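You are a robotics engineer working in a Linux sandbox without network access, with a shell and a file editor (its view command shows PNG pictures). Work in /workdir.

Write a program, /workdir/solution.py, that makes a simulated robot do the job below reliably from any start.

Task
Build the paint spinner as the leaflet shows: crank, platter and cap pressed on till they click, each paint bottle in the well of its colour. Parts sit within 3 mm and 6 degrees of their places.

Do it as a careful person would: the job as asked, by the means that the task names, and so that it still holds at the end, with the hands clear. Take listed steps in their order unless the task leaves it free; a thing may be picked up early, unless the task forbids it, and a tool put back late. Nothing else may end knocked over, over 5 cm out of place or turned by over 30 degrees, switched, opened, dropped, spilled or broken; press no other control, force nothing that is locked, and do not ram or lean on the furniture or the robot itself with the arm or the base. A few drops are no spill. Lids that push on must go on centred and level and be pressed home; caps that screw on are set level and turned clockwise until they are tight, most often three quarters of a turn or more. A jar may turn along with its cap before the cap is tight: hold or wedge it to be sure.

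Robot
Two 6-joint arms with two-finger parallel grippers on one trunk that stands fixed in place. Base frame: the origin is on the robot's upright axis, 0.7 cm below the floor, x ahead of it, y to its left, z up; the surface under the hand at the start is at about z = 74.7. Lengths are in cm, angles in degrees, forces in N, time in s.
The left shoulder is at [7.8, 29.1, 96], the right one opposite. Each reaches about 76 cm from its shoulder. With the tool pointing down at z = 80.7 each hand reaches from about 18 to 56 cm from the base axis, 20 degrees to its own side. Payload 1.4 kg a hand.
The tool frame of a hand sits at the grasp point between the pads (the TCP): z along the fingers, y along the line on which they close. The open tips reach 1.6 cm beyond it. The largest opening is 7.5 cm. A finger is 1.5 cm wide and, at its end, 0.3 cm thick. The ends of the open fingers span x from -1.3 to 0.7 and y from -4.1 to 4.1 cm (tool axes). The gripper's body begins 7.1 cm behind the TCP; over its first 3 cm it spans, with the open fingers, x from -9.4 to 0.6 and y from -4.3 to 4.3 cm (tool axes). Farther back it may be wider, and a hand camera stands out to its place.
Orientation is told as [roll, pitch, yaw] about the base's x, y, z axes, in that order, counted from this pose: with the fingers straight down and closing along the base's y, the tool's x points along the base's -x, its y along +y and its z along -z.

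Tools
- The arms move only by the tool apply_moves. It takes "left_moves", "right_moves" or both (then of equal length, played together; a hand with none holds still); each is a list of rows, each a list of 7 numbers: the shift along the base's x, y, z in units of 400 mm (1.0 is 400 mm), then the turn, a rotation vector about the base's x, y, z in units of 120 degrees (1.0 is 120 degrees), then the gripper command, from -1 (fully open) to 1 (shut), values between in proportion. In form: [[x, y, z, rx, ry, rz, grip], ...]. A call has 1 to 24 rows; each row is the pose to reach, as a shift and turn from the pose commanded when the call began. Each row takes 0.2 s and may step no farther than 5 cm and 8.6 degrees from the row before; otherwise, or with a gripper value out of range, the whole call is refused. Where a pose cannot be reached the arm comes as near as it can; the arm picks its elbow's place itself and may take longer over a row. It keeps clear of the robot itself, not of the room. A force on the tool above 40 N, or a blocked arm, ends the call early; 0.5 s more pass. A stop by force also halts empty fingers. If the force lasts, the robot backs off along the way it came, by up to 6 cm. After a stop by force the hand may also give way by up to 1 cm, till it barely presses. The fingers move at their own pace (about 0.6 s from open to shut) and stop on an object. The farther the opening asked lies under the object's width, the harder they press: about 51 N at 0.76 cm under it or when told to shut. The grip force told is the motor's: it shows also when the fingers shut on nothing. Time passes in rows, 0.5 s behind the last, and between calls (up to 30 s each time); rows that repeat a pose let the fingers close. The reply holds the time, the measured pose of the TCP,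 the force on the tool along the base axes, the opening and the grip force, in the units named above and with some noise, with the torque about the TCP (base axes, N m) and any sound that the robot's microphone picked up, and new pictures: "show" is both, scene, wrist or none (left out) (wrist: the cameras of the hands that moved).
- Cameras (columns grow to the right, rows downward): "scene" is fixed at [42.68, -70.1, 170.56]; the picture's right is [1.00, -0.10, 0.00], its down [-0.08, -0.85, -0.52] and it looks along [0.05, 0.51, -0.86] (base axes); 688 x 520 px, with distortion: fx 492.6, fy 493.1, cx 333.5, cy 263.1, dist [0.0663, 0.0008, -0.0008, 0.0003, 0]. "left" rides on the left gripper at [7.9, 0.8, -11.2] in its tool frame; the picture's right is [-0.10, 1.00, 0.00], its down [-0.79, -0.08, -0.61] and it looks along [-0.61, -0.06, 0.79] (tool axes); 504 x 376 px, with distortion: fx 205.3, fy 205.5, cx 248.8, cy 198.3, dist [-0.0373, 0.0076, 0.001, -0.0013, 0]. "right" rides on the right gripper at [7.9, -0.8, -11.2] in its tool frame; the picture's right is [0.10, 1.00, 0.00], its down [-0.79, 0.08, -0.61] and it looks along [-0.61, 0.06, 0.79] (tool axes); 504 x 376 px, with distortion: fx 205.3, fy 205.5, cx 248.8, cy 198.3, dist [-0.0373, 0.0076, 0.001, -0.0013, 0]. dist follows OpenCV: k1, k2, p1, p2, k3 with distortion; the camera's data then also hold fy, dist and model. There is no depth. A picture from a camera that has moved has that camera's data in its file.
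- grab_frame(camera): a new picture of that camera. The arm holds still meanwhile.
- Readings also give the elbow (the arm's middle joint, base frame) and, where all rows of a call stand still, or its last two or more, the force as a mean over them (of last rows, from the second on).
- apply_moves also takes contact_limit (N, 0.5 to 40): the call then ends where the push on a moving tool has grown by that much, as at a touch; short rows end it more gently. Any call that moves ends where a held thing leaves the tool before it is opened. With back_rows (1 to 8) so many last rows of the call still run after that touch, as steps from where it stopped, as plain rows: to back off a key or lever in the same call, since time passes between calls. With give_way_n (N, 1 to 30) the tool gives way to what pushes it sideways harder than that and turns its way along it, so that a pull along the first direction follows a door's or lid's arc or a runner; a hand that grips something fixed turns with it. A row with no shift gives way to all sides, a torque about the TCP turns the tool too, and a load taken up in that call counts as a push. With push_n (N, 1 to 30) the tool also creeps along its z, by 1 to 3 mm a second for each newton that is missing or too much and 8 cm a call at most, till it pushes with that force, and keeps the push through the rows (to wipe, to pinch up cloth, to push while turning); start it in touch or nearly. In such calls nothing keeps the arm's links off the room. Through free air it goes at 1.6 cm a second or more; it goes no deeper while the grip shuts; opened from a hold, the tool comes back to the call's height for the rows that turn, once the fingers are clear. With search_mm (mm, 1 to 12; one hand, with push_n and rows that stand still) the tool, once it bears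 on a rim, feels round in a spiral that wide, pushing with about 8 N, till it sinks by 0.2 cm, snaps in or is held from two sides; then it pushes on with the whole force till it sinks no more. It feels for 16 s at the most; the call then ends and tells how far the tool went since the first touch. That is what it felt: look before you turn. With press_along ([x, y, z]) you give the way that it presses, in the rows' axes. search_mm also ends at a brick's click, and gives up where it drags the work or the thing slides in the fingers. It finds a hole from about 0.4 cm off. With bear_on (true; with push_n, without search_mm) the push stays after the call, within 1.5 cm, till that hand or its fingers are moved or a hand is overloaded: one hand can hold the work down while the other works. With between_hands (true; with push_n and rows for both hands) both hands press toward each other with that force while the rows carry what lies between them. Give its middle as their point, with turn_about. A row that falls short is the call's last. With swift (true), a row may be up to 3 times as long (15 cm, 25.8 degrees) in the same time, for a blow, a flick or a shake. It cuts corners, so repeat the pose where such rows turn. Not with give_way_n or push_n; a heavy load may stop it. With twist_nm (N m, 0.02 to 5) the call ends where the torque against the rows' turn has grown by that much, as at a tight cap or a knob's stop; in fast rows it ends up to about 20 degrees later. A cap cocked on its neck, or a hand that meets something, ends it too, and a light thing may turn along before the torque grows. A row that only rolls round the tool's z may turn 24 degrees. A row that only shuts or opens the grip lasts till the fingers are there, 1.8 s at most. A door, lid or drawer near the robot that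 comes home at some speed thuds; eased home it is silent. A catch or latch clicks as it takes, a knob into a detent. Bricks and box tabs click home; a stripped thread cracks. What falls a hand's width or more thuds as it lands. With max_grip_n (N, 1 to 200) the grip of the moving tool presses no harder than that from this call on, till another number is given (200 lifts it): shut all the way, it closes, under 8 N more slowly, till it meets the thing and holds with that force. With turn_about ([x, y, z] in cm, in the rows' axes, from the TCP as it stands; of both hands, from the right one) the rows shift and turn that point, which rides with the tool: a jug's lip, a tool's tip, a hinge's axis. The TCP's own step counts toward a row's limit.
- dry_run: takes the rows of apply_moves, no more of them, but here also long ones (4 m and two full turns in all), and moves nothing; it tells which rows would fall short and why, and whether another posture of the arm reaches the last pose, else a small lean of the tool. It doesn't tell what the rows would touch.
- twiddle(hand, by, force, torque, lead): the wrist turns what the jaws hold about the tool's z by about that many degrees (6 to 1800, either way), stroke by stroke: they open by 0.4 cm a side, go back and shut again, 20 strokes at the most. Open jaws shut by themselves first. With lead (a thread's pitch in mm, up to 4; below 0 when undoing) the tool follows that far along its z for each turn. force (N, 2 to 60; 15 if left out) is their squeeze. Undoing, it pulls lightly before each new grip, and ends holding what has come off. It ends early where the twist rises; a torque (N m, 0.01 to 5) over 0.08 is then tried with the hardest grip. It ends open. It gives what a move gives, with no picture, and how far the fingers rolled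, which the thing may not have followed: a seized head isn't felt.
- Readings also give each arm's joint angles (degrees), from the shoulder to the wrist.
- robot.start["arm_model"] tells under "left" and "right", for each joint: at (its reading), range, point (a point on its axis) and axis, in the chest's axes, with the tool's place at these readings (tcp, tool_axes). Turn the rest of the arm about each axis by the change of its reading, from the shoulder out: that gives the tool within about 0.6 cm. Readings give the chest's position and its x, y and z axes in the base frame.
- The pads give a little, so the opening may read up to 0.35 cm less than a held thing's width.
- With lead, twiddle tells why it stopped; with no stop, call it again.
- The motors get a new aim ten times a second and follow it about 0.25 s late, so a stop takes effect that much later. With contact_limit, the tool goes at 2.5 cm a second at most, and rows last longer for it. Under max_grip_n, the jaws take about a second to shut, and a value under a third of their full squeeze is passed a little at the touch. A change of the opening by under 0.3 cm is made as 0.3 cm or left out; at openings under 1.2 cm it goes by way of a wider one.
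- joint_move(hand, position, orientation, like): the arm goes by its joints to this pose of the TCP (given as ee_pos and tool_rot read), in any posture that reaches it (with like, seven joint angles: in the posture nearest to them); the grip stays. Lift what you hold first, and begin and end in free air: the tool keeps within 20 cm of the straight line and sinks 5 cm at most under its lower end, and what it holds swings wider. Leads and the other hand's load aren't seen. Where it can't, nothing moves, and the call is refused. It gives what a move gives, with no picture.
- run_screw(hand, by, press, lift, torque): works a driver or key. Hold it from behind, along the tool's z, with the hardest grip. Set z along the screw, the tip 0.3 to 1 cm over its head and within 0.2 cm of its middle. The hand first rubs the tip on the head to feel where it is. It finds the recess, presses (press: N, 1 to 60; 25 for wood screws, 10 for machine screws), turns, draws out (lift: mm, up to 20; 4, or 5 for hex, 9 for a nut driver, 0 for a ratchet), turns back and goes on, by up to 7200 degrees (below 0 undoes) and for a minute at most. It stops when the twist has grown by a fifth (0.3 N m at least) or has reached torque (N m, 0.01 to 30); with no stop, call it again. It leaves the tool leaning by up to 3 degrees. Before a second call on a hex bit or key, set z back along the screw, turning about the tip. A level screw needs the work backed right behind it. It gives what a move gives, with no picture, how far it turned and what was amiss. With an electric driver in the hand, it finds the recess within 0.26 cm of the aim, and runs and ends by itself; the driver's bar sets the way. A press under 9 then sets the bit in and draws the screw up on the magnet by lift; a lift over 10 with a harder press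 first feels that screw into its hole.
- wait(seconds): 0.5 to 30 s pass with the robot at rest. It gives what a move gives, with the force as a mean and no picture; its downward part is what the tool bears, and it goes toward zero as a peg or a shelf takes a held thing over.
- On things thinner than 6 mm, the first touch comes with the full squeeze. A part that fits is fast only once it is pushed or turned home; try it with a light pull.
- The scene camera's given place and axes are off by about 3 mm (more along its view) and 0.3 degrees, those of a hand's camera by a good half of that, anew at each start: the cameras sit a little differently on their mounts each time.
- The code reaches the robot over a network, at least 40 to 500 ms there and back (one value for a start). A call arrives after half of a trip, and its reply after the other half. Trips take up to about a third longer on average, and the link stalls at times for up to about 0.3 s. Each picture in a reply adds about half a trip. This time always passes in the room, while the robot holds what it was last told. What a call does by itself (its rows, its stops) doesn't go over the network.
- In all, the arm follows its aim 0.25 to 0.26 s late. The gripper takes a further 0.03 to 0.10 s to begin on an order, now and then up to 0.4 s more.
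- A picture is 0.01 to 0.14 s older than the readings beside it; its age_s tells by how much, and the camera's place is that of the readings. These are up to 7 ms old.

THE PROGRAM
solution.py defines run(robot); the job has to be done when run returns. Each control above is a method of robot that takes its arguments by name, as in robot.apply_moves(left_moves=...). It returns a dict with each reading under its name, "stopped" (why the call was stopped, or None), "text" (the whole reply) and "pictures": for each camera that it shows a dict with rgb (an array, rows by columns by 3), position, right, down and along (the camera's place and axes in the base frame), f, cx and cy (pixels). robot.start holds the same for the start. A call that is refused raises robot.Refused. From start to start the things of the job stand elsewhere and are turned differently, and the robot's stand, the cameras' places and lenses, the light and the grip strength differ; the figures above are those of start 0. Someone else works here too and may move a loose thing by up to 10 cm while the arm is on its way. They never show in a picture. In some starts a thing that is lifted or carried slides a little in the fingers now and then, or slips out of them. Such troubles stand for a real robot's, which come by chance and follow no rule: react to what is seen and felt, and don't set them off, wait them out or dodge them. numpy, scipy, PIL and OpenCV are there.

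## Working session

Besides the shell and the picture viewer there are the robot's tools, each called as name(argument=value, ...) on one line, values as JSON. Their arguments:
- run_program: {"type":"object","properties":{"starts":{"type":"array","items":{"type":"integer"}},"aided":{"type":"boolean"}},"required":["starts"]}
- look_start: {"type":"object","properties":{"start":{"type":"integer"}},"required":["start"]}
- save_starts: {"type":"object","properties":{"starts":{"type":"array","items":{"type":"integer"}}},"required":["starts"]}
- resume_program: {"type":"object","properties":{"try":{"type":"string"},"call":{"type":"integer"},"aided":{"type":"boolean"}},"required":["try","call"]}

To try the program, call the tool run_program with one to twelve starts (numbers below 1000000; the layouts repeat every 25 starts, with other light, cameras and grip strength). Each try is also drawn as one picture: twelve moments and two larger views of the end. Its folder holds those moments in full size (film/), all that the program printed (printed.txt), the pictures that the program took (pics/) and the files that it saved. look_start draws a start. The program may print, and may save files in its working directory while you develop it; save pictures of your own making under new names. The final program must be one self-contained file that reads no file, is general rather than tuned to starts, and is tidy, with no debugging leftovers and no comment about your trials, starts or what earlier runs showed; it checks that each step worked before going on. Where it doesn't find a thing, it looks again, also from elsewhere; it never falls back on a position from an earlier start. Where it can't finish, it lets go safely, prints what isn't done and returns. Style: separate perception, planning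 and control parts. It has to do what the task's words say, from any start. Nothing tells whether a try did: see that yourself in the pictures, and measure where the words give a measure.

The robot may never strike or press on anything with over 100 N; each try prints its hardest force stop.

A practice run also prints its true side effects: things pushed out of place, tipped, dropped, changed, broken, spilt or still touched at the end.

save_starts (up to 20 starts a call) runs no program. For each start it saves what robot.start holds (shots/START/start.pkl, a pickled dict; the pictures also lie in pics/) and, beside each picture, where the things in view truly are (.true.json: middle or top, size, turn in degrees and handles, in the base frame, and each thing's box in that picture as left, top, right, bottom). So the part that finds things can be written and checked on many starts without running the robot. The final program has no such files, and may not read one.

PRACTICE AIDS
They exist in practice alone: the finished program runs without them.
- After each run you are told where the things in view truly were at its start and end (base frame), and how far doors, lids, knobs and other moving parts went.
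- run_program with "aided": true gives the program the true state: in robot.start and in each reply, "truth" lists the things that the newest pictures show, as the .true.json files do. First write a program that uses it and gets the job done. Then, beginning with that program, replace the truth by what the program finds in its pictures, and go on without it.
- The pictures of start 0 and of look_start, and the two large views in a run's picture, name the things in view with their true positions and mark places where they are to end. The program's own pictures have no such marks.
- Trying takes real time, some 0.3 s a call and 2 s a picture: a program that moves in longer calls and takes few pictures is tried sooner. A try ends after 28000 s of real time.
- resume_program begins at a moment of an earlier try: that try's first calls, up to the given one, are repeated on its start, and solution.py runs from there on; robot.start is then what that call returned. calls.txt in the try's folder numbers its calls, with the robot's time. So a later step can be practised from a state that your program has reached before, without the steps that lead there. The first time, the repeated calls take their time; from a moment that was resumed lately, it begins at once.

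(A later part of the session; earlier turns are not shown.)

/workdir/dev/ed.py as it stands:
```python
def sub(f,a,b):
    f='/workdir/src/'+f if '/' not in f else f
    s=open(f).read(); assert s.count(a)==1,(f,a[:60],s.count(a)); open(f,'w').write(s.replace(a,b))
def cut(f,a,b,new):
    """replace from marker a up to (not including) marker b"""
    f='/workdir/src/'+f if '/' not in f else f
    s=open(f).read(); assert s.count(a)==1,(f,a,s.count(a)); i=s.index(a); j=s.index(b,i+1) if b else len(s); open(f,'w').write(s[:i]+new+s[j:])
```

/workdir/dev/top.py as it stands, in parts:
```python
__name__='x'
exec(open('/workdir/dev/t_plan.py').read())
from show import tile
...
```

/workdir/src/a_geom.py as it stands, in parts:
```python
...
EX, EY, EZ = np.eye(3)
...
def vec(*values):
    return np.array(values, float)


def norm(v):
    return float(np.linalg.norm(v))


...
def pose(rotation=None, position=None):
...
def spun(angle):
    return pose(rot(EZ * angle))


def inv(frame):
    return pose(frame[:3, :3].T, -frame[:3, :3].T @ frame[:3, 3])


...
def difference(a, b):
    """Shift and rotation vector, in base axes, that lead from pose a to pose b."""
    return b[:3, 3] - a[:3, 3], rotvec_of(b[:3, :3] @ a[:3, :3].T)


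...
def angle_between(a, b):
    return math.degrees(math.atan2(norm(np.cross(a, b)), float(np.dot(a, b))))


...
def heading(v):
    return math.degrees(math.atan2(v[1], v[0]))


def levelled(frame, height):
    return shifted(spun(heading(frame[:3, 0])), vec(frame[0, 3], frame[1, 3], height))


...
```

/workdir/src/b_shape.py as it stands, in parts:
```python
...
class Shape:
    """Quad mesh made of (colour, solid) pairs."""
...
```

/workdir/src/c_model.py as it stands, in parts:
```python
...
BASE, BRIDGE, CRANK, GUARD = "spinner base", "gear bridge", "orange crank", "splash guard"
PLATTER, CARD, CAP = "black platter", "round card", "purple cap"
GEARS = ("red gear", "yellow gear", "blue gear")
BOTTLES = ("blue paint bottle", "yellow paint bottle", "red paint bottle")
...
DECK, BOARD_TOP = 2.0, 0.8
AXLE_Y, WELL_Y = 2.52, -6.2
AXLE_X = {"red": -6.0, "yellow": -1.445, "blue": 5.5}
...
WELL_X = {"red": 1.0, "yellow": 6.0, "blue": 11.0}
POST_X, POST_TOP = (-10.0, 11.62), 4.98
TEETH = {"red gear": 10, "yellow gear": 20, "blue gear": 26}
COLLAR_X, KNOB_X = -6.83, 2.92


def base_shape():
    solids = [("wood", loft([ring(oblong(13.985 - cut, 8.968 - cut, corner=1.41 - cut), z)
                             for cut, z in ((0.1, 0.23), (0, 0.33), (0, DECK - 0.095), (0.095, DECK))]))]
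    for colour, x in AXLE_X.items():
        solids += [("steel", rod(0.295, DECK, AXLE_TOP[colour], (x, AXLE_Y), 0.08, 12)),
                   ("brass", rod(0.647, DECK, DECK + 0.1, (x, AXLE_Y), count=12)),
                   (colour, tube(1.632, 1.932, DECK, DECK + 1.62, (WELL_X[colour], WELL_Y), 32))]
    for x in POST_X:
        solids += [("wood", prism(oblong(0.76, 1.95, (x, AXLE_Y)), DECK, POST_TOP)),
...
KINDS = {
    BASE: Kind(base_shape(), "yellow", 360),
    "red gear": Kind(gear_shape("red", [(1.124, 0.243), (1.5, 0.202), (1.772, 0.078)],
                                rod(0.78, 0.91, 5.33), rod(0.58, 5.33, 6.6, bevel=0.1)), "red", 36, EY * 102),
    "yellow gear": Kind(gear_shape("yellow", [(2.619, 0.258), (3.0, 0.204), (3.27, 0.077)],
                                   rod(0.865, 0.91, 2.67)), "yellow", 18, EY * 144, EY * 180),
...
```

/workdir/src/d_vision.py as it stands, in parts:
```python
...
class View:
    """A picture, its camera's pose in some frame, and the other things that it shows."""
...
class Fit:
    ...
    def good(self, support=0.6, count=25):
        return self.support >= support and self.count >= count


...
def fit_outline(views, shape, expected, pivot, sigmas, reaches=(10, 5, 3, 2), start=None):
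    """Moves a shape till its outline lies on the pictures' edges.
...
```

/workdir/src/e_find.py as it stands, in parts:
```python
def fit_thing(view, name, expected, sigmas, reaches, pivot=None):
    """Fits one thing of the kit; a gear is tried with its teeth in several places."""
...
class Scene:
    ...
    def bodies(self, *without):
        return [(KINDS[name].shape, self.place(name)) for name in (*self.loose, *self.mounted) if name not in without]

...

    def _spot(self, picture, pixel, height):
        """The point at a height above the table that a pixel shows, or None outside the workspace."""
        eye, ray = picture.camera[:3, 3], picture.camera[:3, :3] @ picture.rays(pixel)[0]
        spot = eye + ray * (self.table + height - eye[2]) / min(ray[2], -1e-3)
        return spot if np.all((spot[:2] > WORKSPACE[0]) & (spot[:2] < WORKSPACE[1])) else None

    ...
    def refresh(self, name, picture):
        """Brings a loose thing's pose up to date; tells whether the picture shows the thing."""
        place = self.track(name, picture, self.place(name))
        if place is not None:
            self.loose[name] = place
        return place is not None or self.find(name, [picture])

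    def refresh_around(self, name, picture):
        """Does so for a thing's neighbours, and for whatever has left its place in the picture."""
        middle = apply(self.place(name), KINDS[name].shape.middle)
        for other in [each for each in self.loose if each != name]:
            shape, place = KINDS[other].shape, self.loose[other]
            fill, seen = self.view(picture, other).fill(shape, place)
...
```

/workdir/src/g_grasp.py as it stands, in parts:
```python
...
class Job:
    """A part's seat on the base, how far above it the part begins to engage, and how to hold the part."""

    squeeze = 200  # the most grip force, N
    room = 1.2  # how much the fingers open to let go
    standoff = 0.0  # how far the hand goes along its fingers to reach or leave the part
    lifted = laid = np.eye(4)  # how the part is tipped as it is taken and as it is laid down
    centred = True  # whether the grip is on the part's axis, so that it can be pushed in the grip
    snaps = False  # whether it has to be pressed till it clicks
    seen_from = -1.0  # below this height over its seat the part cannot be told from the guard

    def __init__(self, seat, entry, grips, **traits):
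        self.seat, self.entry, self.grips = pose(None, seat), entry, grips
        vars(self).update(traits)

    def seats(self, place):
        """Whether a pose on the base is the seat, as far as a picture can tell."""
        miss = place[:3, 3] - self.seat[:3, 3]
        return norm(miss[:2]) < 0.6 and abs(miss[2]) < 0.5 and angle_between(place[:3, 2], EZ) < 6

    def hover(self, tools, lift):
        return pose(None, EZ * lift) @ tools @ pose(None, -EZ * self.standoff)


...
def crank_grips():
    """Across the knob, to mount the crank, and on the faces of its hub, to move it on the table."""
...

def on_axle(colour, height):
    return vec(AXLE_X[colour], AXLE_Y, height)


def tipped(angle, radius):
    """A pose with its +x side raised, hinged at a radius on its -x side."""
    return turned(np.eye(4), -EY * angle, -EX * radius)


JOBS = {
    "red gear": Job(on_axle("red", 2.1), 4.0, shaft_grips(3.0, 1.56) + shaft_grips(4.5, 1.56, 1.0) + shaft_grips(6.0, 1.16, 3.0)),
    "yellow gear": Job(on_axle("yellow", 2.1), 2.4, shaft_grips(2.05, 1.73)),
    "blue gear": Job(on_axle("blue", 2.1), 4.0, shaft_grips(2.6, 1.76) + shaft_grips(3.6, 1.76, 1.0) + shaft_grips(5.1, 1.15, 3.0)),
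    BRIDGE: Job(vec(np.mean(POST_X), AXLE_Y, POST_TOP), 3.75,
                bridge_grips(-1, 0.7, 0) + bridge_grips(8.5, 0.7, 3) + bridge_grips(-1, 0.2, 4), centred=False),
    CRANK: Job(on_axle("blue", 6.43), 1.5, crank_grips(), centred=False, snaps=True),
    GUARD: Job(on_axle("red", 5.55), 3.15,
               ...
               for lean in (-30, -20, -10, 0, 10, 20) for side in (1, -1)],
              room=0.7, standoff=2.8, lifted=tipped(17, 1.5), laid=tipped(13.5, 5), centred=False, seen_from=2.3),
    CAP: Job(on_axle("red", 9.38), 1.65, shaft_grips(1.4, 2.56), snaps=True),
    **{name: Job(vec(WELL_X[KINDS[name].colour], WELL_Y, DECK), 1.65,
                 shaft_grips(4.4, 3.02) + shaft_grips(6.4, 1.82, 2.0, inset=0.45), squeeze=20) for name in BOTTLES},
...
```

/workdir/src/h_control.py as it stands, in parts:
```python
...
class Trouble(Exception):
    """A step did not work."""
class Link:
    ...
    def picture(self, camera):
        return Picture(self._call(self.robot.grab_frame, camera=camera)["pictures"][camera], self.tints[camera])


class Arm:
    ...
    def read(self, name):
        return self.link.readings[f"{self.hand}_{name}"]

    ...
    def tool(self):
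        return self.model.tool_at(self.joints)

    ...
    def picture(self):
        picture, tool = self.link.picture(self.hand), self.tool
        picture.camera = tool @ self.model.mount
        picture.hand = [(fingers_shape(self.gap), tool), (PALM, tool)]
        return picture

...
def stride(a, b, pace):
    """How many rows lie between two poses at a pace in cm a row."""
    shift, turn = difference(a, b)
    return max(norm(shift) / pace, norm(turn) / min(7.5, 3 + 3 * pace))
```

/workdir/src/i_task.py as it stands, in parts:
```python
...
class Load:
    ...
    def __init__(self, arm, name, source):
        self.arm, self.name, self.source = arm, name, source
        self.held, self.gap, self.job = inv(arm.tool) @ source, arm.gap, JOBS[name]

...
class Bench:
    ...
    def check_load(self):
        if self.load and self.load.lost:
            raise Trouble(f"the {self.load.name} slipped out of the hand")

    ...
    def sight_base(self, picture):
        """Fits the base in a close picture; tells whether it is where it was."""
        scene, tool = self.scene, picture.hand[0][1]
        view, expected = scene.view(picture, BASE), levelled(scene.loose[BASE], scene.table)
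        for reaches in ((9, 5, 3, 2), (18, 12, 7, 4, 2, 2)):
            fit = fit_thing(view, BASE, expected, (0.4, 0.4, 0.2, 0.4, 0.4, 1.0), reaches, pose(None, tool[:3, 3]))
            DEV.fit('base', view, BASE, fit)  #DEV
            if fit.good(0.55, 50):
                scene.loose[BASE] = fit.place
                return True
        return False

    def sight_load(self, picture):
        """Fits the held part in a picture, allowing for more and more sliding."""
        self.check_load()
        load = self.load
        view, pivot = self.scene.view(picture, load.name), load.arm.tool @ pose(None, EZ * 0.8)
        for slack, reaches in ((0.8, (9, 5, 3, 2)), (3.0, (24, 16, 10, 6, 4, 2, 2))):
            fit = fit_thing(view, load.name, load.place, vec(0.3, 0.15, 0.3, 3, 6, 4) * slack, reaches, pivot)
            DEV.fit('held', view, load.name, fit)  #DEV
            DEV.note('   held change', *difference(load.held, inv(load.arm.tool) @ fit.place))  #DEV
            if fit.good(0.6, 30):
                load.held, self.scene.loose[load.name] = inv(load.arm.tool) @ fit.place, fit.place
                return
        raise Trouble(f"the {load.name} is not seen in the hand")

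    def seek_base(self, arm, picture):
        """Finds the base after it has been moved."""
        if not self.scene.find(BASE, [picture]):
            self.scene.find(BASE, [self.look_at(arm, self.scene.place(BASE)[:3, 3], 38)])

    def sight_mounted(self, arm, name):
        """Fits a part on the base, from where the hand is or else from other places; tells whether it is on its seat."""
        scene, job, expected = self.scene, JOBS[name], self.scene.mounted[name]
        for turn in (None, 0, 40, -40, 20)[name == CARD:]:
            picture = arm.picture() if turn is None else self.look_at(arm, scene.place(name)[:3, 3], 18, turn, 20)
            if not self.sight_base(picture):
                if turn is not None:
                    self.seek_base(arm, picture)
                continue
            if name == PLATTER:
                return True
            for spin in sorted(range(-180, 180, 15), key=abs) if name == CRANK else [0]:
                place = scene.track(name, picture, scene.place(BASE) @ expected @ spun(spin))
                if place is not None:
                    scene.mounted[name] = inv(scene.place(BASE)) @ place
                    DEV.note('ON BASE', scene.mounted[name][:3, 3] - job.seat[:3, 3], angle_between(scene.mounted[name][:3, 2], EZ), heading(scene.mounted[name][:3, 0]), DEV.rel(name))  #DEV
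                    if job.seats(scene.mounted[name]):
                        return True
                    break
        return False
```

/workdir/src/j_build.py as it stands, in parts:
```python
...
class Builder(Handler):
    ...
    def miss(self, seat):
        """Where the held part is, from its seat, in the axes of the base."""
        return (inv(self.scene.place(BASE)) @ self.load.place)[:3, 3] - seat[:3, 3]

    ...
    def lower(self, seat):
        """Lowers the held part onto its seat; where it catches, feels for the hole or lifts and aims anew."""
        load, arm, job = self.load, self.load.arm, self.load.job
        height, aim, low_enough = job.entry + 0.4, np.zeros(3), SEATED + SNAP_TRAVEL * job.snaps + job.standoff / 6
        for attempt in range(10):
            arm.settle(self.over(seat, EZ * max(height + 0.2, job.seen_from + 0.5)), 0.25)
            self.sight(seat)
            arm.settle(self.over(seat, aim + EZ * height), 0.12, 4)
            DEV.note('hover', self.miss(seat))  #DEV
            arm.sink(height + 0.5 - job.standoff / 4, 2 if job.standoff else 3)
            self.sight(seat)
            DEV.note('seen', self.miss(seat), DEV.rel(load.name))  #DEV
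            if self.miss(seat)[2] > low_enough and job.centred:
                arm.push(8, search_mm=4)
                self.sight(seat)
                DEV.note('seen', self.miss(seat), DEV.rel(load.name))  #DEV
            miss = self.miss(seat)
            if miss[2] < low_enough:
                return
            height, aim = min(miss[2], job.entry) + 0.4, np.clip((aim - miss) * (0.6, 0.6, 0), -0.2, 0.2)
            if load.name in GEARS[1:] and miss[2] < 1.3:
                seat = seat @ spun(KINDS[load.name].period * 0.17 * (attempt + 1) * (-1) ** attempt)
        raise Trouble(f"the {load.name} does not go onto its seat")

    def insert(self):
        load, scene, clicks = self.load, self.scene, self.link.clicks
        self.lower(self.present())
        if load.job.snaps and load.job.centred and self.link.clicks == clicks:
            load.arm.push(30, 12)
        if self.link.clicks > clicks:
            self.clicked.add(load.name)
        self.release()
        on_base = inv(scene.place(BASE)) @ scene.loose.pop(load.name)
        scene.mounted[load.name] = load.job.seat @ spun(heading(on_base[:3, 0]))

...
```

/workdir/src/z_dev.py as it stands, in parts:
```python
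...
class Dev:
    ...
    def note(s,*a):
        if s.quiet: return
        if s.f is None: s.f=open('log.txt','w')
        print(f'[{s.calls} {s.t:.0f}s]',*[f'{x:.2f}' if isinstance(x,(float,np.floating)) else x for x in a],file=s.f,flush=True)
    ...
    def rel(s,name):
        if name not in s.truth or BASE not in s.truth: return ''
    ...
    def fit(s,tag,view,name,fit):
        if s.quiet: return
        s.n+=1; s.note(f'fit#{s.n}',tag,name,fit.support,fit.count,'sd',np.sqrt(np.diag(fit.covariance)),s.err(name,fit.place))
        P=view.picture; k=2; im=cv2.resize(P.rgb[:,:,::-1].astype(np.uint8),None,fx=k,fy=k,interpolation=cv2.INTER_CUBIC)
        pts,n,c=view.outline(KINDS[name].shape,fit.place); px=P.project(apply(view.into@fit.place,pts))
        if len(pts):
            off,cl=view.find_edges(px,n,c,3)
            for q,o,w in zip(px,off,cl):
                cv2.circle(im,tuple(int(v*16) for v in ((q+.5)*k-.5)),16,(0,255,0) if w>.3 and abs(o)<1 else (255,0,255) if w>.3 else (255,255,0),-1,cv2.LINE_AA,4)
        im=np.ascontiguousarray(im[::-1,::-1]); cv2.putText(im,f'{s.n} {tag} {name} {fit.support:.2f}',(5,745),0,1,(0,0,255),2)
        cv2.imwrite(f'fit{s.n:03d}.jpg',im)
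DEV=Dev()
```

View /workdir/view/v.png

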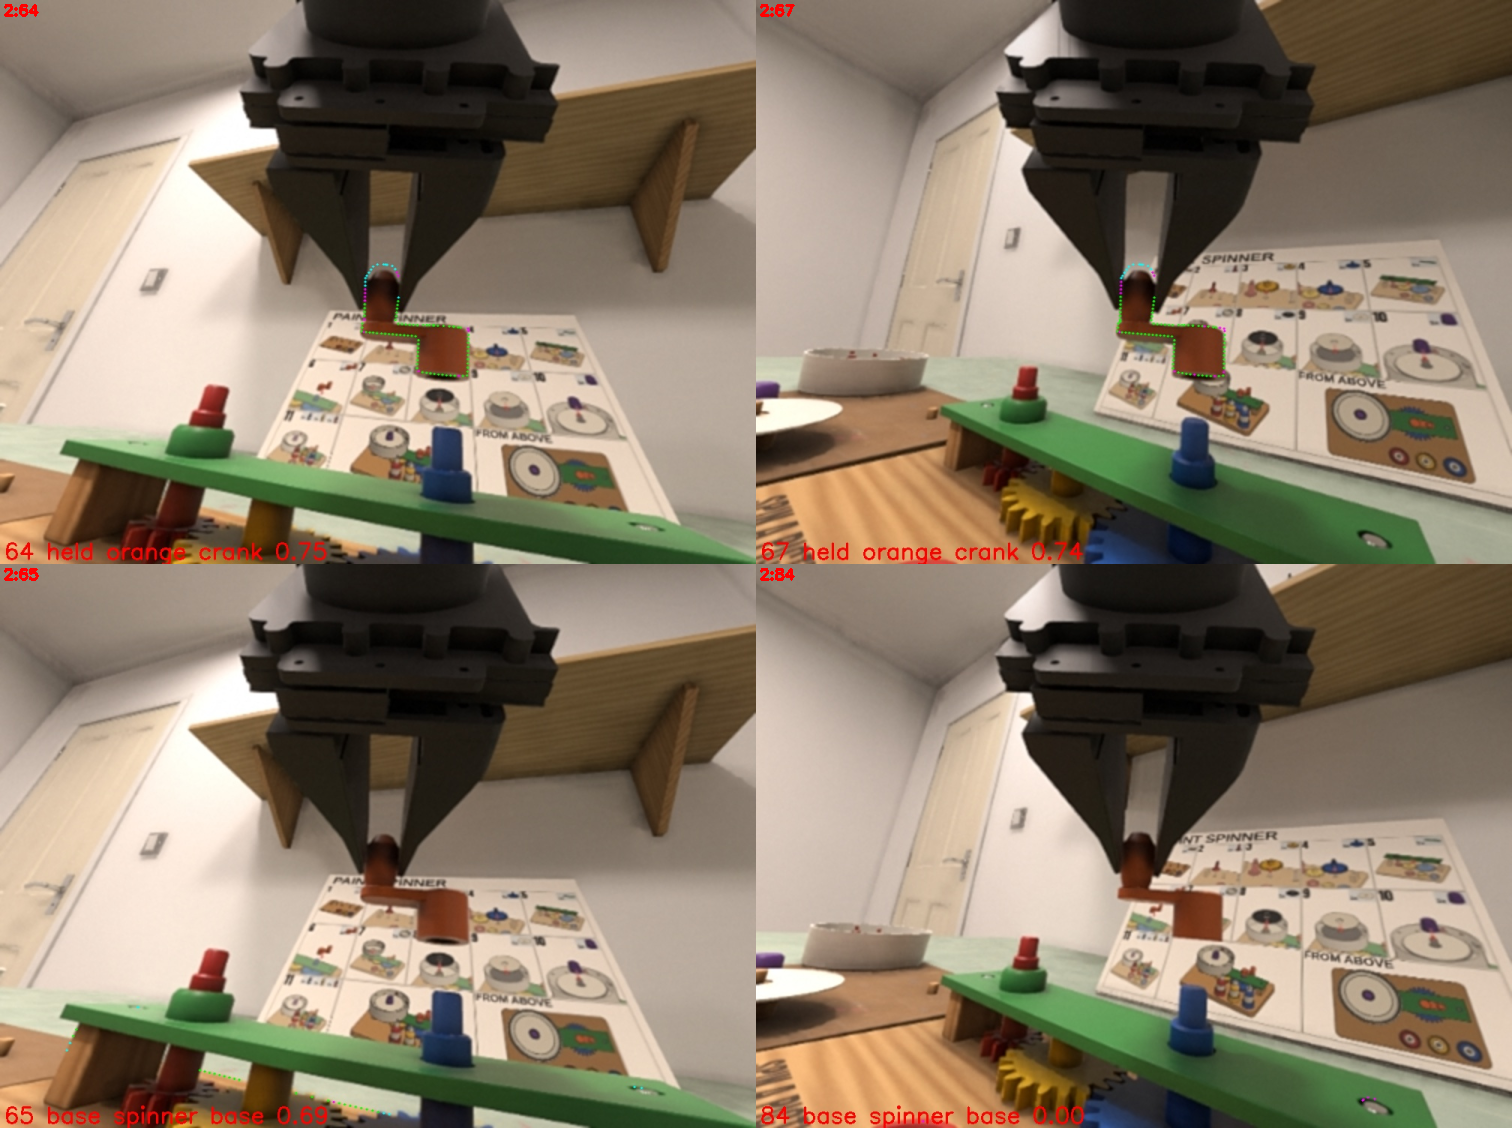

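```bash
cd /workdir && sed -n 1,150p src/b_shape.py; sed -n 108,250p src/d_vision.py
```

```text
# =====================================================================
# Shapes: every thing is a few solids, each lofted through a closed loop of rings
# =====================================================================

def circle(count):
    a = np.arange(count) * 2 * np.pi / count
    return np.stack([np.cos(a), np.sin(a)], 1) * (1 + 3.3 / count ** 2)


def ring(outline, z):
    return np.column_stack([outline, np.full(len(outline), float(z))])


def lathe(profile, at=(0, 0), count=24):
    """Solid of revolution; the profile (radius, height) runs bottom, outside, top, inside."""
    return np.array([ring(circle(count) * radius + at, z) for radius, z in profile])


def rod(radius, low, high, at=(0, 0), bevel=0.0, count=24):
    top = [(radius, high - bevel), (radius - bevel, high)] if bevel else [(radius, high)]
    return lathe([(0, low), (radius, low)] + top + [(0, high)], at, count)


def tube(inner, outer, low, high, at=(0, 0), count=24):
    return lathe([(inner, low), (outer, low), (outer, high), (inner, high)], at, count)


def loft(rings):
    return np.array([rings[0] * 0 + rings[0].mean(0), *rings, rings[-1] * 0 + rings[-1].mean(0)])


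def prism(outline, low, high):
    return loft([ring(outline, low), ring(outline, high)])


def oblong(half_x, half_y, at=(0, 0), corner=0.0):
    points = []
    for k, (sx, sy) in enumerate(((1, 1), (-1, 1), (-1, -1), (1, -1))):
        for a in np.radians(np.linspace(0, 90, 4 if corner else 1) + 90 * k):
            points.append((sx * (half_x - corner) + corner * np.cos(a), sy * (half_y - corner) + corner * np.sin(a)))
    return np.array(points) + at


def toothed(count, flank):
    """Gear outline with a tooth on +x; flank lists (radius, half width) from root to tip."""
    side = [(radius, math.asin(half / radius)) for radius, half in flank]
    tooth = [(radius, -a) for radius, a in side] + side[::-1]
    return np.array([(radius * math.cos(a + 2 * np.pi * k / count), radius * math.sin(a + 2 * np.pi * k / count))
                     for k in range(count) for radius, a in tooth])


def holed_plate(x0, x1, half_y, high, hole_x, radius):
    corners = np.array([(x1, -half_y), (x1, half_y), (x0, half_y), (x0, -half_y)])
    outer = np.concatenate([np.linspace(corners[k], corners[(k + 1) % 4], 5, endpoint=False) for k in range(4)])
    inner = circle(20) @ rot(EZ * 45)[:2, :2] * radius + (hole_x, 0)
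    return np.array([ring(inner, 0), ring(outer, 0), ring(outer, high), ring(inner, high)])


class Shape:
    """Quad mesh made of (colour, solid) pairs."""

    def __init__(self, *solids):
        points, quads, edges, colours, self.spans = [], [], [], [], []
        first = 0
        for colour, rings in solids:
            here = first + np.arange(rings.shape[0] * rings.shape[1]).reshape(rings.shape[:2])
            round_, up = np.roll(here, -1, 1), np.roll(here, -1, 0)
            points.append(rings.reshape(-1, 3))
            quads.append(np.stack([here, round_, np.roll(up, -1, 1), up], -1).reshape(-1, 4))
            edges.append(np.stack([here, round_, here, np.roll(here, 1, 0)], -1).reshape(-1, 4))
            edges.append(np.stack([up, here, here, np.roll(here, 1, 1)], -1).reshape(-1, 4))
            colours.append(np.full(here.size, COLOUR_INDEX[colour]))
            self.spans.append((first, first + here.size))
            first += here.size
        self.points, self.quads = np.concatenate(points), np.concatenate(quads)
        self.edges, self.colours = np.concatenate(edges), np.concatenate(colours)
        self.middle = (self.points.min(0) + self.points.max(0)) / 2
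        self.radius = float(np.linalg.norm(self.points - self.middle, axis=1).max())
        self.hulls = []
        for a, b in self.spans:
            low, high = self.points[a:b].min(0), self.points[a:b].max(0)
            radii = np.linalg.norm((self.points[a:b] - (low + high) / 2)[:, :2], axis=1)
            self.hulls.append(((low + high) / 2, (high - low) / 2, radii.min(), radii.max()))

    def distance(self, points):
        """Rough distance of points (..., 3) from the shape: each solid counts as a box and a tube."""
        least = np.full(points.shape[:-1], np.inf)
        for middle, half, inner, outer in self.hulls:
            x, y, z = np.moveaxis(abs(points - middle), -1, 0)
            radius = np.sqrt(x * x + y * y)
            aside = np.maximum(np.maximum(x - half[0], y - half[1]), np.maximum(radius - outer, inner - radius))
            above = z - half[2]
            least = np.minimum(least, np.where((aside > 0) & (above > 0), np.sqrt(aside ** 2 + above ** 2),
                                               np.maximum(aside, above)))
        return least


class Posed:
    """A shape as it stands before a camera: casts rays and gives its outline."""

    def __init__(self, shape, in_camera):
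        self.shape = shape
        self.points = apply(in_camera, shape.points)
        corners = self.points[shape.quads]
        normals = np.cross(corners[:, 2] - corners[:, 0], corners[:, 3] - corners[:, 1])
        offsets = np.einsum("ij,ij->i", normals, corners.mean(1))
        self.front, self.back = offsets < -1e-9, offsets > 1e-9
        self.faces = np.flatnonzero(self.front)
        corners = corners[self.faces]
        self.fences = np.cross(corners, np.roll(corners, -1, 1)).transpose(1, 2, 0).astype(np.float32)
        self.planes = (normals[self.faces] / offsets[self.faces, None]).T.astype(np.float32)
        self.cones = []
        for a, b in shape.spans:
            rays = unit(self.points[a:b])
            axis = unit(rays.min(0) + rays.max(0))
            least = float((rays @ axis).min())
            self.cones.append((axis, least if least > 0 else -1.0, *np.searchsorted(self.faces, (a, b))))

    def cast(self, rays):
        """Nearness (1 / distance, 0 for a miss) and colour of the first face on each unit ray."""
        nearness, colour = np.zeros(len(rays)), np.full(len(rays), -1)
        for axis, least, a, b in self.cones:
            chosen = np.flatnonzero(rays @ axis >= least)
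            if a == b or not len(chosen):
                continue
            part = rays[chosen].astype(np.float32)
            inside = (part @ self.fences[:, :, a:b]).max(0) <= 1e-6
            near = np.where(inside, part @ self.planes[:, a:b], 0).max(1)
            wins = near > nearness[chosen]
            nearness[chosen[wins]] = near[wins]
            colour[chosen[wins]] = self.shape.colours[self.faces[a]]
        return nearness, colour

    def outline_edges(self):
        """Vertex pairs of the edges between front and back faces, wound like the front face."""
        e = self.shape.edges
        return np.concatenate([e[self.front[e[:, 2]] & self.back[e[:, 3]]][:, :2],
                               e[self.back[e[:, 2]] & self.front[e[:, 3]]][:, 1::-1]])


def cast_all(bodies, rays):
    """Nearness, colour and index of the first of several posed shapes on each ray."""
    nearness, colour, owner = np.zeros(len(rays)), np.full(len(rays), -1), np.full(len(rays), -1)
    for k, body in enumerate(bodies):
        near, hue = body.cast(rays)
        wins = near > nearness
        nearness[wins], colour[wins], owner[wins] = near[wins], hue[wins], k
    return nearness, colour, owner


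class View:
    """A picture, its camera's pose in some frame, and the other things that it shows."""

    def __init__(self, picture, camera, others=()):
        self.picture, self.camera, self.into = picture, camera, inv(camera)
        self.others = [Posed(shape, self.into @ place) for shape, place in others]

    def outline(self, shape, place, spacing=2.5):
        """Visible outline samples: points in the shape's frame, outward pixel normals, colours."""
        picture, body = self.picture, Posed(shape, self.into @ place)
        edges = body.outline_edges()
        edges = edges[(body.points[edges, 2] > 0.5).any(1)]
        ends = body.points[edges]
        lengths = np.linalg.norm(unit(ends[:, 1]) - unit(ends[:, 0]), axis=1) * picture.focal[0]
        marks = np.concatenate([[0], np.cumsum(lengths)])
        spacing = min(spacing, max(marks[-1] / 150, 0.7))
        along = np.arange(spacing / 2, marks[-1], spacing)
        which = np.searchsorted(marks, along, side="right") - 1
        share = (along - marks[which]) / lengths[which]
        far = np.linalg.norm(ends[which], axis=2)
        share = (share * far[:, 0] / (share * far[:, 0] + (1 - share) * far[:, 1]))[:, None]
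        points = ends[which, 0] * (1 - share) + ends[which, 1] * share
        pixels = picture.project(points)
        ahead = unit(picture.project(points + 0.01 * unit(ends[which, 1] - ends[which, 0])) - pixels)
        normals = np.stack([-ahead[:, 1], ahead[:, 0]], 1)
        keep = np.flatnonzero(picture.within(pixels, 4) & (points[:, 2] > 1))
        if not len(keep):
            return np.zeros((0, 3)), np.zeros((0, 2)), np.zeros(0, int)
        points, pixels, normals = points[keep], pixels[keep], normals[keep]
        colours = shape.colours[edges[which[keep], 0]]
        outward = picture.rays(pixels + normals) - picture.rays(pixels)
        rays = np.concatenate([unit(unit(points) + outward * step) for step in (0.05, 2.2, -1.8)])
        nearness, hue, owner = (a.reshape(3, -1) for a in cast_all([body] + self.others, rays))
        hidden = nearness * (np.linalg.norm(points, axis=1) - vec(0.06, 1.0, 1.0)[:, None]) > 1
        good = ~hidden[0] & (hue[0] != colours) & (hue[1] != colours) & (hue[2] == colours) & (owner[2] == 0)
        good &= ~(hidden[1] & (owner[1] > 0))
        self.trace = edges[which[keep]][good], share[keep][good]  #DEV
        return apply(inv(self.into @ place), points[good]), normals[good], colours[good]

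    def find_edges(self, pixels, normals, colours, reach):
        """Per sample, the offset along its normal at which its colour ends, and how clearly."""
        steps = np.arange(-2 * reach - 8, 2 * reach + 9) * 0.5
        line = pixels[:, None] + steps[None, :, None] * normals[:, None]
        aside = normals[:, None, ::-1] * (0.7, -0.7)
        inside = np.zeros(line.shape[:2], np.float32)
        for colour in np.unique(colours):
            rows, chance = colours == colour, self.picture.depth_of(COLOURS[colour])
            inside[rows] = (sample(chance, line[rows] + aside[rows]) + sample(chance, line[rows] - aside[rows])) / 2
        rgb = (sample(self.picture.rgb, line + aside) + sample(self.picture.rgb, line - aside)) / 2
        kernel = np.float32([[0.5, 1, 1, 1, 0.8, 0.4, 0, -0.4, -0.8, -1, -1, -1, -0.5]]) / 4.7
        drop = cv2.filter2D(inside, -1, kernel, borderType=cv2.BORDER_REPLICATE)
        best = np.argmax(np.where(abs(steps) <= reach, drop * (1 - 0.35 * (steps / reach) ** 2), -1), axis=1)
        rows = np.arange(len(best))
        slope = cv2.filter2D(rgb, -1, np.float32([[1, 2, 0, -2, -1]]) / 4, borderType=cv2.BORDER_REPLICATE)
        change = rgb[rows, best - 4] - rgb[rows, best + 4]
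        change = unit(change - GREY_DISCOUNT * change.mean(1, keepdims=True))
        strength = np.einsum("nsc,nc->ns", slope, change)
        near = abs(np.arange(len(steps)) - best[:, None])
        peak = np.argmax(np.where(near <= 4, strength * (1 - 0.02 * near ** 2), -1e3), axis=1)
        a, b, c = (strength[rows, peak + k] for k in (-1, 0, 1))
        offset = steps[peak] + np.clip(0.25 * (a - c) / np.minimum(a - 2 * b + c, -1e-3), -0.5, 0.5)
        clarity = np.clip((drop[rows, best] - 0.2) / 0.3, 0, 1) * np.clip(b / 3, 0, 1)
        return offset, clarity * self.picture.within(pixels + offset[:, None] * normals, 2)

    def polygons(self, shape, place):
        """Colour and pixel hull of each solid, in the order in which to paint them."""
        points = apply(self.into @ place, shape.points)
        rank = apply(place, shape.points)[:, 2] - 0.05 * np.linalg.norm(points, axis=1)
        pixels = self.picture.project(points).astype(np.float32)
        return [(COLOURS[shape.colours[a]], cv2.convexHull(pixels[a:b])[:, 0])
                for a, b in sorted(shape.spans, key=lambda span: rank[span[0]:span[1]].mean())
                if points[a:b, 2].min() > 1]

    def fill(self, shape, place):
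        """How well the inside of a shape has its colours, and the share of it that is in sight."""
        body = Posed(shape, self.into @ place)
        pixels = self.picture.project(body.points)
        low, high = pixels.min(0), pixels.max(0)
        if body.points[:, 2].min() < 1 or not self.picture.within(pixels, 0).any():
            return 0.0, 0.0
        pixels = low + (np.mgrid[0:20, 0:20].reshape(2, -1).T + 0.5) / 20 * (high - low)
        rays = self.picture.rays(pixels)
        nearness, colours = body.cast(rays)
        seen = (nearness > cast_all(self.others, rays)[0] * 0.98) & self.picture.within(pixels, 0)
        spots = np.rint(pixels[seen]).astype(int)
        chances = [self.picture.chance(COLOURS[colour])[y, x] for colour, (x, y) in zip(colours[seen], spots)]
        return (float(np.mean(chances)), seen.sum() / (nearness > 0).sum()) if chances else (0.0, 0.0)


class Fit:
    """A fitted pose, its covariance, and the share of the outline that the picture confirms."""

    def __init__(self, place, covariance, support, count):
        self.place, self.covariance, self.support, self.count = place, covariance, support, count

    def good(self, support=0.6, count=25):
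        return self.support >= support and self.count >= count


def nudge(step):
    return pose(rot(step[3:6]), step[:3])


def fit_outline(views, shape, expected, pivot, sigmas, reaches=(10, 5, 3, 2), start=None):
    """Moves a shape till its outline lies on the pictures' edges.

    It may stray from the expected pose by sigmas: three shifts and three turns in the pivot's frame.
    """
    stiffness = 1 / np.append(sigmas, EDGE_BIAS) ** 2
    local = inv(pivot) @ expected
    begin = np.eye(4) if start is None else inv(pivot) @ start @ inv(local)
    state = np.concatenate([begin[:3, 3], rotvec_of(begin), [0]])
    normal, support, count = np.diag(stiffness), 0.0, 0
    for reach in reaches:
        place, matches = pivot @ nudge(state) @ local, []
        for view in views:
            points, normals, colours = view.outline(shape, place)
            if len(points):
                pixels = view.picture.project(apply(view.into @ place, points))
                offset, clarity = view.find_edges(pixels, normals, colours, reach)
                matches.append((view, apply(local, points), normals, pixels + offset[:, None] * normals, clarity))
        count = sum(len(match[1]) for match in matches)
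        if count < 6:
            return Fit(place, np.linalg.inv(normal)[:6, :6], 0.0, count)
        noise = 0.3 ** 2 * max(1.0, count / 40)
        for scale in np.geomspace(reach * 0.6, max(reach * 0.15, 0.4), 4):
            normal, pull, confirmed = np.diag(stiffness), -stiffness * state, 0
            for view, points, normals, targets, clarity in matches:
                frame, arms = view.into @ pivot, points @ rot(state[3:6]).T
                seen = apply(frame, arms + state[:3])
                miss = np.einsum("ij,ij->i", targets - view.picture.project(seen), normals) - state[6]
                slope = normals * view.picture.focal / seen[:, 2:]
                slope = np.column_stack([slope, -(slope * seen[:, :2]).sum(1) / seen[:, 2]]) @ frame[:3, :3]
                jacobian = np.column_stack([slope, np.radians(np.cross(arms, slope)), np.ones(len(miss))])
                weight = clarity / (1 + (miss / scale) ** 2 / 2) ** 2 / noise
                normal = normal + jacobian.T @ (jacobian * weight[:, None])
                pull = pull + jacobian.T @ (weight * miss)
                confirmed += np.sum((clarity > 0.3) & (abs(miss) < 1.0))
            state = state + np.linalg.solve(normal, pull)
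            support = confirmed / count
    return Fit(pivot @ nudge(state) @ local, np.linalg.inv(normal)[:6, :6], float(support), count)
```

```bash
cd /workdir && cat > /tmp/e.py <<'EOF'
import sys,re; sys.path.insert(0,'/workdir/dev')
from ed import *
sub('b_shape.py','        first = 0\n','        self.solids, first = solids, 0\n')
sub('c_model.py','COLLAR_X, KNOB_X = -6.83, 2.92\n','''COLLAR_X, KNOB_X = -6.83, 2.92

# Where the foot of each part belongs on the base.
SEATS = {
    **{name: vec(AXLE_X[name.split()[0]], AXLE_Y, 2.1) for name in GEARS},
    BRIDGE: vec(np.mean(POST_X), AXLE_Y, POST_TOP),
    CRANK: vec(AXLE_X["blue"], AXLE_Y, 6.43),
    **{name: vec(AXLE_X["red"], AXLE_Y, z) for name, z in ((GUARD, 5.55), (PLATTER, 7.43), (CARD, 9.23), (CAP, 9.38))},
    **{name: vec(WELL_X[name.split()[0]], WELL_Y, DECK) for name in BOTTLES},
}
''')
sub('e_find.py','''    def _spot(self''','''    def assembly(self, picture):
        """The base with the shafts and the bridge on it as one shape, and a view of all else."""
        rigid = [name for name in (*GEARS, BRIDGE) if name in self.mounted]
        solids = [(colour, rings + SEATS[name]) for name in rigid for colour, rings in KINDS[name].shape.solids[name in GEARS:]]
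        wheels = [(Shape(KINDS[name].shape.solids[0]), self.place(name)) for name in rigid if name in GEARS]
        return Shape(*KINDS[BASE].shape.solids, *solids), View(picture, picture.camera, picture.hand + wheels + self.bodies(BASE, *rigid))

    def _spot(self''')
sub('i_task.py','''        view, expected = scene.view(picture, BASE), levelled(scene.loose[BASE], scene.table)
''','''        (shape, view), expected = scene.assembly(picture), levelled(scene.loose[BASE], scene.table)
''')
sub('i_task.py','fit = fit_thing(view, BASE, expected, (0.4, 0.4, 0.2, 0.4, 0.4, 1.0), reaches, pose(None, tool[:3, 3]))','fit = fit_outline([view], shape, expected, pose(None, tool[:3, 3]), (0.4, 0.4, 0.2, 0.4, 0.4, 1.0), reaches)')
cut('i_task.py','    def sight_load','    def seek_base','''    def sight_load(self, picture):
        """Fits the held part in a picture; it counts as having slid only where that fits clearly better."""
        self.check_load()
        load, best = self.load, None
        view, pivot = self.scene.view(picture, load.name), load.arm.tool @ pose(None, EZ * 0.8)
        for slack, reaches in ((0.1, (3, 2)), (0.8, (9, 5, 3, 2)), (3.0, (24, 16, 10, 6, 4, 2, 2)))[not load.seen:]:
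            fit = fit_thing(view, load.name, load.place, vec(0.3, 0.15, 0.3, 3, 6, 4) * slack, reaches, pivot)
            DEV.fit(f'held{slack}', view, load.name, fit)  #DEV
            if fit.good(0.6, 30) and (best is None or fit.support > best.support + 0.08):
                best = fit
                if fit.support > 0.88:
                    break
        if best is None:
            raise Trouble(f"the {load.name} is not seen in the hand")
        if stride(load.place, best.place, 0.1) > 1: DEV.note('   held change', *difference(load.held, inv(load.arm.tool) @ best.place))  #DEV
        load.held, load.seen, self.scene.loose[load.name] = inv(load.arm.tool) @ best.place, True, best.place

''')
sub('i_task.py','self.arm, self.name, self.source = arm, name, source\n','self.arm, self.name, self.source, self.seen = arm, name, source, False\n')
cut('i_task.py','''                if place is not None:
                    scene.mounted''',None,'''                if place is not None:
                    place = inv(scene.place(BASE)) @ place
                    DEV.note('ON BASE', place[:3, 3] - SEATS[name], angle_between(place[:3, 2], EZ), heading(place[:3, 0]), DEV.rel(name))  #DEV
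                    miss, scene.mounted[name] = place[:3, 3] - SEATS[name], place
                    if norm(miss[:2]) < 0.6 and abs(miss[2]) < 0.5 and angle_between(place[:3, 2], EZ) < 6:
                        return True
                    break
        return False
''')
sub('i_task.py','scene, job, expected = self.scene, JOBS[name], self.scene.mounted[name]','scene, expected = self.scene, self.scene.mounted[name]')
cut('g_grasp.py','    def seats(self','    def hover','')
cut('g_grasp.py','def on_axle','def tipped','')
f='/workdir/src/g_grasp.py'; s=open(f).read()
s=re.sub(r'    ("\w+ gear"|[A-Z]+): Job\((on_axle\([^)]*\)|vec\(np.mean\(POST_X\), AXLE_Y, POST_TOP\))',r'    \1: Job(SEATS[\1]',s)
s=s.replace('Job(vec(WELL_X[KINDS[name].colour], WELL_Y, DECK)','Job(SEATS[name]')
s=s.replace("    centred = True  # whether the grip is on the part's axis, so that it can be pushed in the grip\n","    bears = 30  # how hard the part can be pushed down in the grip, N\n")
s=s.replace('crank_grips(), centred=False','crank_grips(), bears=8').replace('5), centred=False','5), bears=2').replace('centred=False','bears=3')
open(f,'w').write(s)
sub('j_build.py','2 if job.standoff else 3)','min(job.bears, 3))')
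sub('j_build.py','low_enough and job.centred:','low_enough and job.bears >= 8:')
sub('j_build.py','load.job.snaps and load.job.centred and','load.job.snaps and load.job.bears >= 30 and')
sub('j_build.py','''            if load.name in GEARS[1:] and''','''            aim += spun(137 * attempt)[:3, 0] * min(0.05 * attempt, 0.2)
            if load.name in GEARS[1:] and''')
sub('z_dev.py',"'sd',np.sqrt(np.diag(fit.covariance)),","")
EOF
python3 /tmp/e.py && grep -n "Job(" src/g_grasp.py | cut -c1-80 && dev/rs.sh 015_start2 153; sed -n 152,154p runs/015_start2/calls.txt
```

```text
65:    "red gear": Job(SEATS["red gear"], 4.0, shaft_grips(3.0, 1.56) + shaft_gr
66:    "yellow gear": Job(SEATS["yellow gear"], 2.4, shaft_grips(2.05, 1.73)),
67:    "blue gear": Job(SEATS["blue gear"], 4.0, shaft_grips(2.6, 1.76) + shaft_
68:    BRIDGE: Job(SEATS[BRIDGE], 3.75,
70:    CRANK: Job(SEATS[CRANK], 1.5, crank_grips(), bears=8, snaps=True),
71:    GUARD: Job(SEATS[GUARD], 3.15,
74:    PLATTER: Job(SEATS[PLATTER], 1.3, shaft_grips(2.9, 1.16), snaps=True, see
75:    CARD: Job(SEATS[CARD], 1.0,
79:    CAP: Job(SEATS[CAP], 1.65, shaft_grips(1.4, 2.56), snaps=True),
80:    **{name: Job(SEATS[name], 1.65,
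152 275.4 s apply_moves
153 275.6 s grab_frame
154 293.2 s apply_moves
```

resume_program(try="015_start2", call=153, aided=true)

```text
start 2: the program ran to its end; ended at 1061 s after 459 calls; force stops 0; side effects: none; picture: runs/016_start2/film.png
truly, at the start (base frame, cm): spinner base middle [53.2, -1.2, 77.8], turned -93.0 degrees; red gear middle [29.7, -23.1, 78.1], turned 105.0 degrees; yellow gear middle [69.3, -20.6, 76.1], turned 129.0 degrees; blue gear middle [62.4, -47.8, 78.2], turned -123.0 degrees; gear bridge middle [48.1, -31.5, 77.7], turned -93.0 degrees; splash guard middle [60.6, 42.7, 77.9], turned 0.0 degrees; round card middle [47.5, 23.7, 77.9], turned -90.0 degrees; red paint bottle middle [36.7, -22.1, 79.8], turned 73.0 degrees; yellow paint bottle middle [43.0, -49.1, 79.0], turned -101.0 degrees; blue paint bottle middle [37.0, -1.4, 79.0], turned -13.0 degrees; orange crank middle [33.6, -14.4, 75.8], turned 60.0 degrees; black platter middle [35.4, 8.5, 76.6], turned 170.0 degrees; purple cap middle [49.5, 34.4, 76.9], turned -172.0 degrees; gear board middle [48.6, -31.5, 75.9], turned -93.0 degrees; bowl board middle [53.5, 30.5, 76.8], turned -90.0 degrees
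truly, at the end (base frame, cm): spinner base middle [53.0, -1.3, 77.8], turned -94.0 degrees; yellow gear middle [55.6, 0.0, 78.2], turned 104.0 degrees; blue gear middle [55.1, -6.9, 79.8], turned -9.0 degrees; gear bridge middle [55.5, -2.3, 80.7], turned -94.0 degrees; splash guard middle [55.9, 4.4, 82.7], turned -55.0 degrees; round card middle [55.9, 4.5, 84.0], turned -147.0 degrees; red paint bottle middle [46.8, -1.9, 81.0], turned 117.0 degrees; yellow paint bottle middle [46.4, -7.0, 81.0], turned -28.0 degrees; blue paint bottle middle [46.1, -11.9, 81.0], turned -30.0 degrees; orange crank middle [54.9, -8.2, 83.6], turned -101.0 degrees; black platter middle [55.9, 4.5, 84.1], turned 174.0 degrees; purple cap middle [55.9, 4.5, 85.5], turned 155.0 degrees
The paint spinner is built.
```

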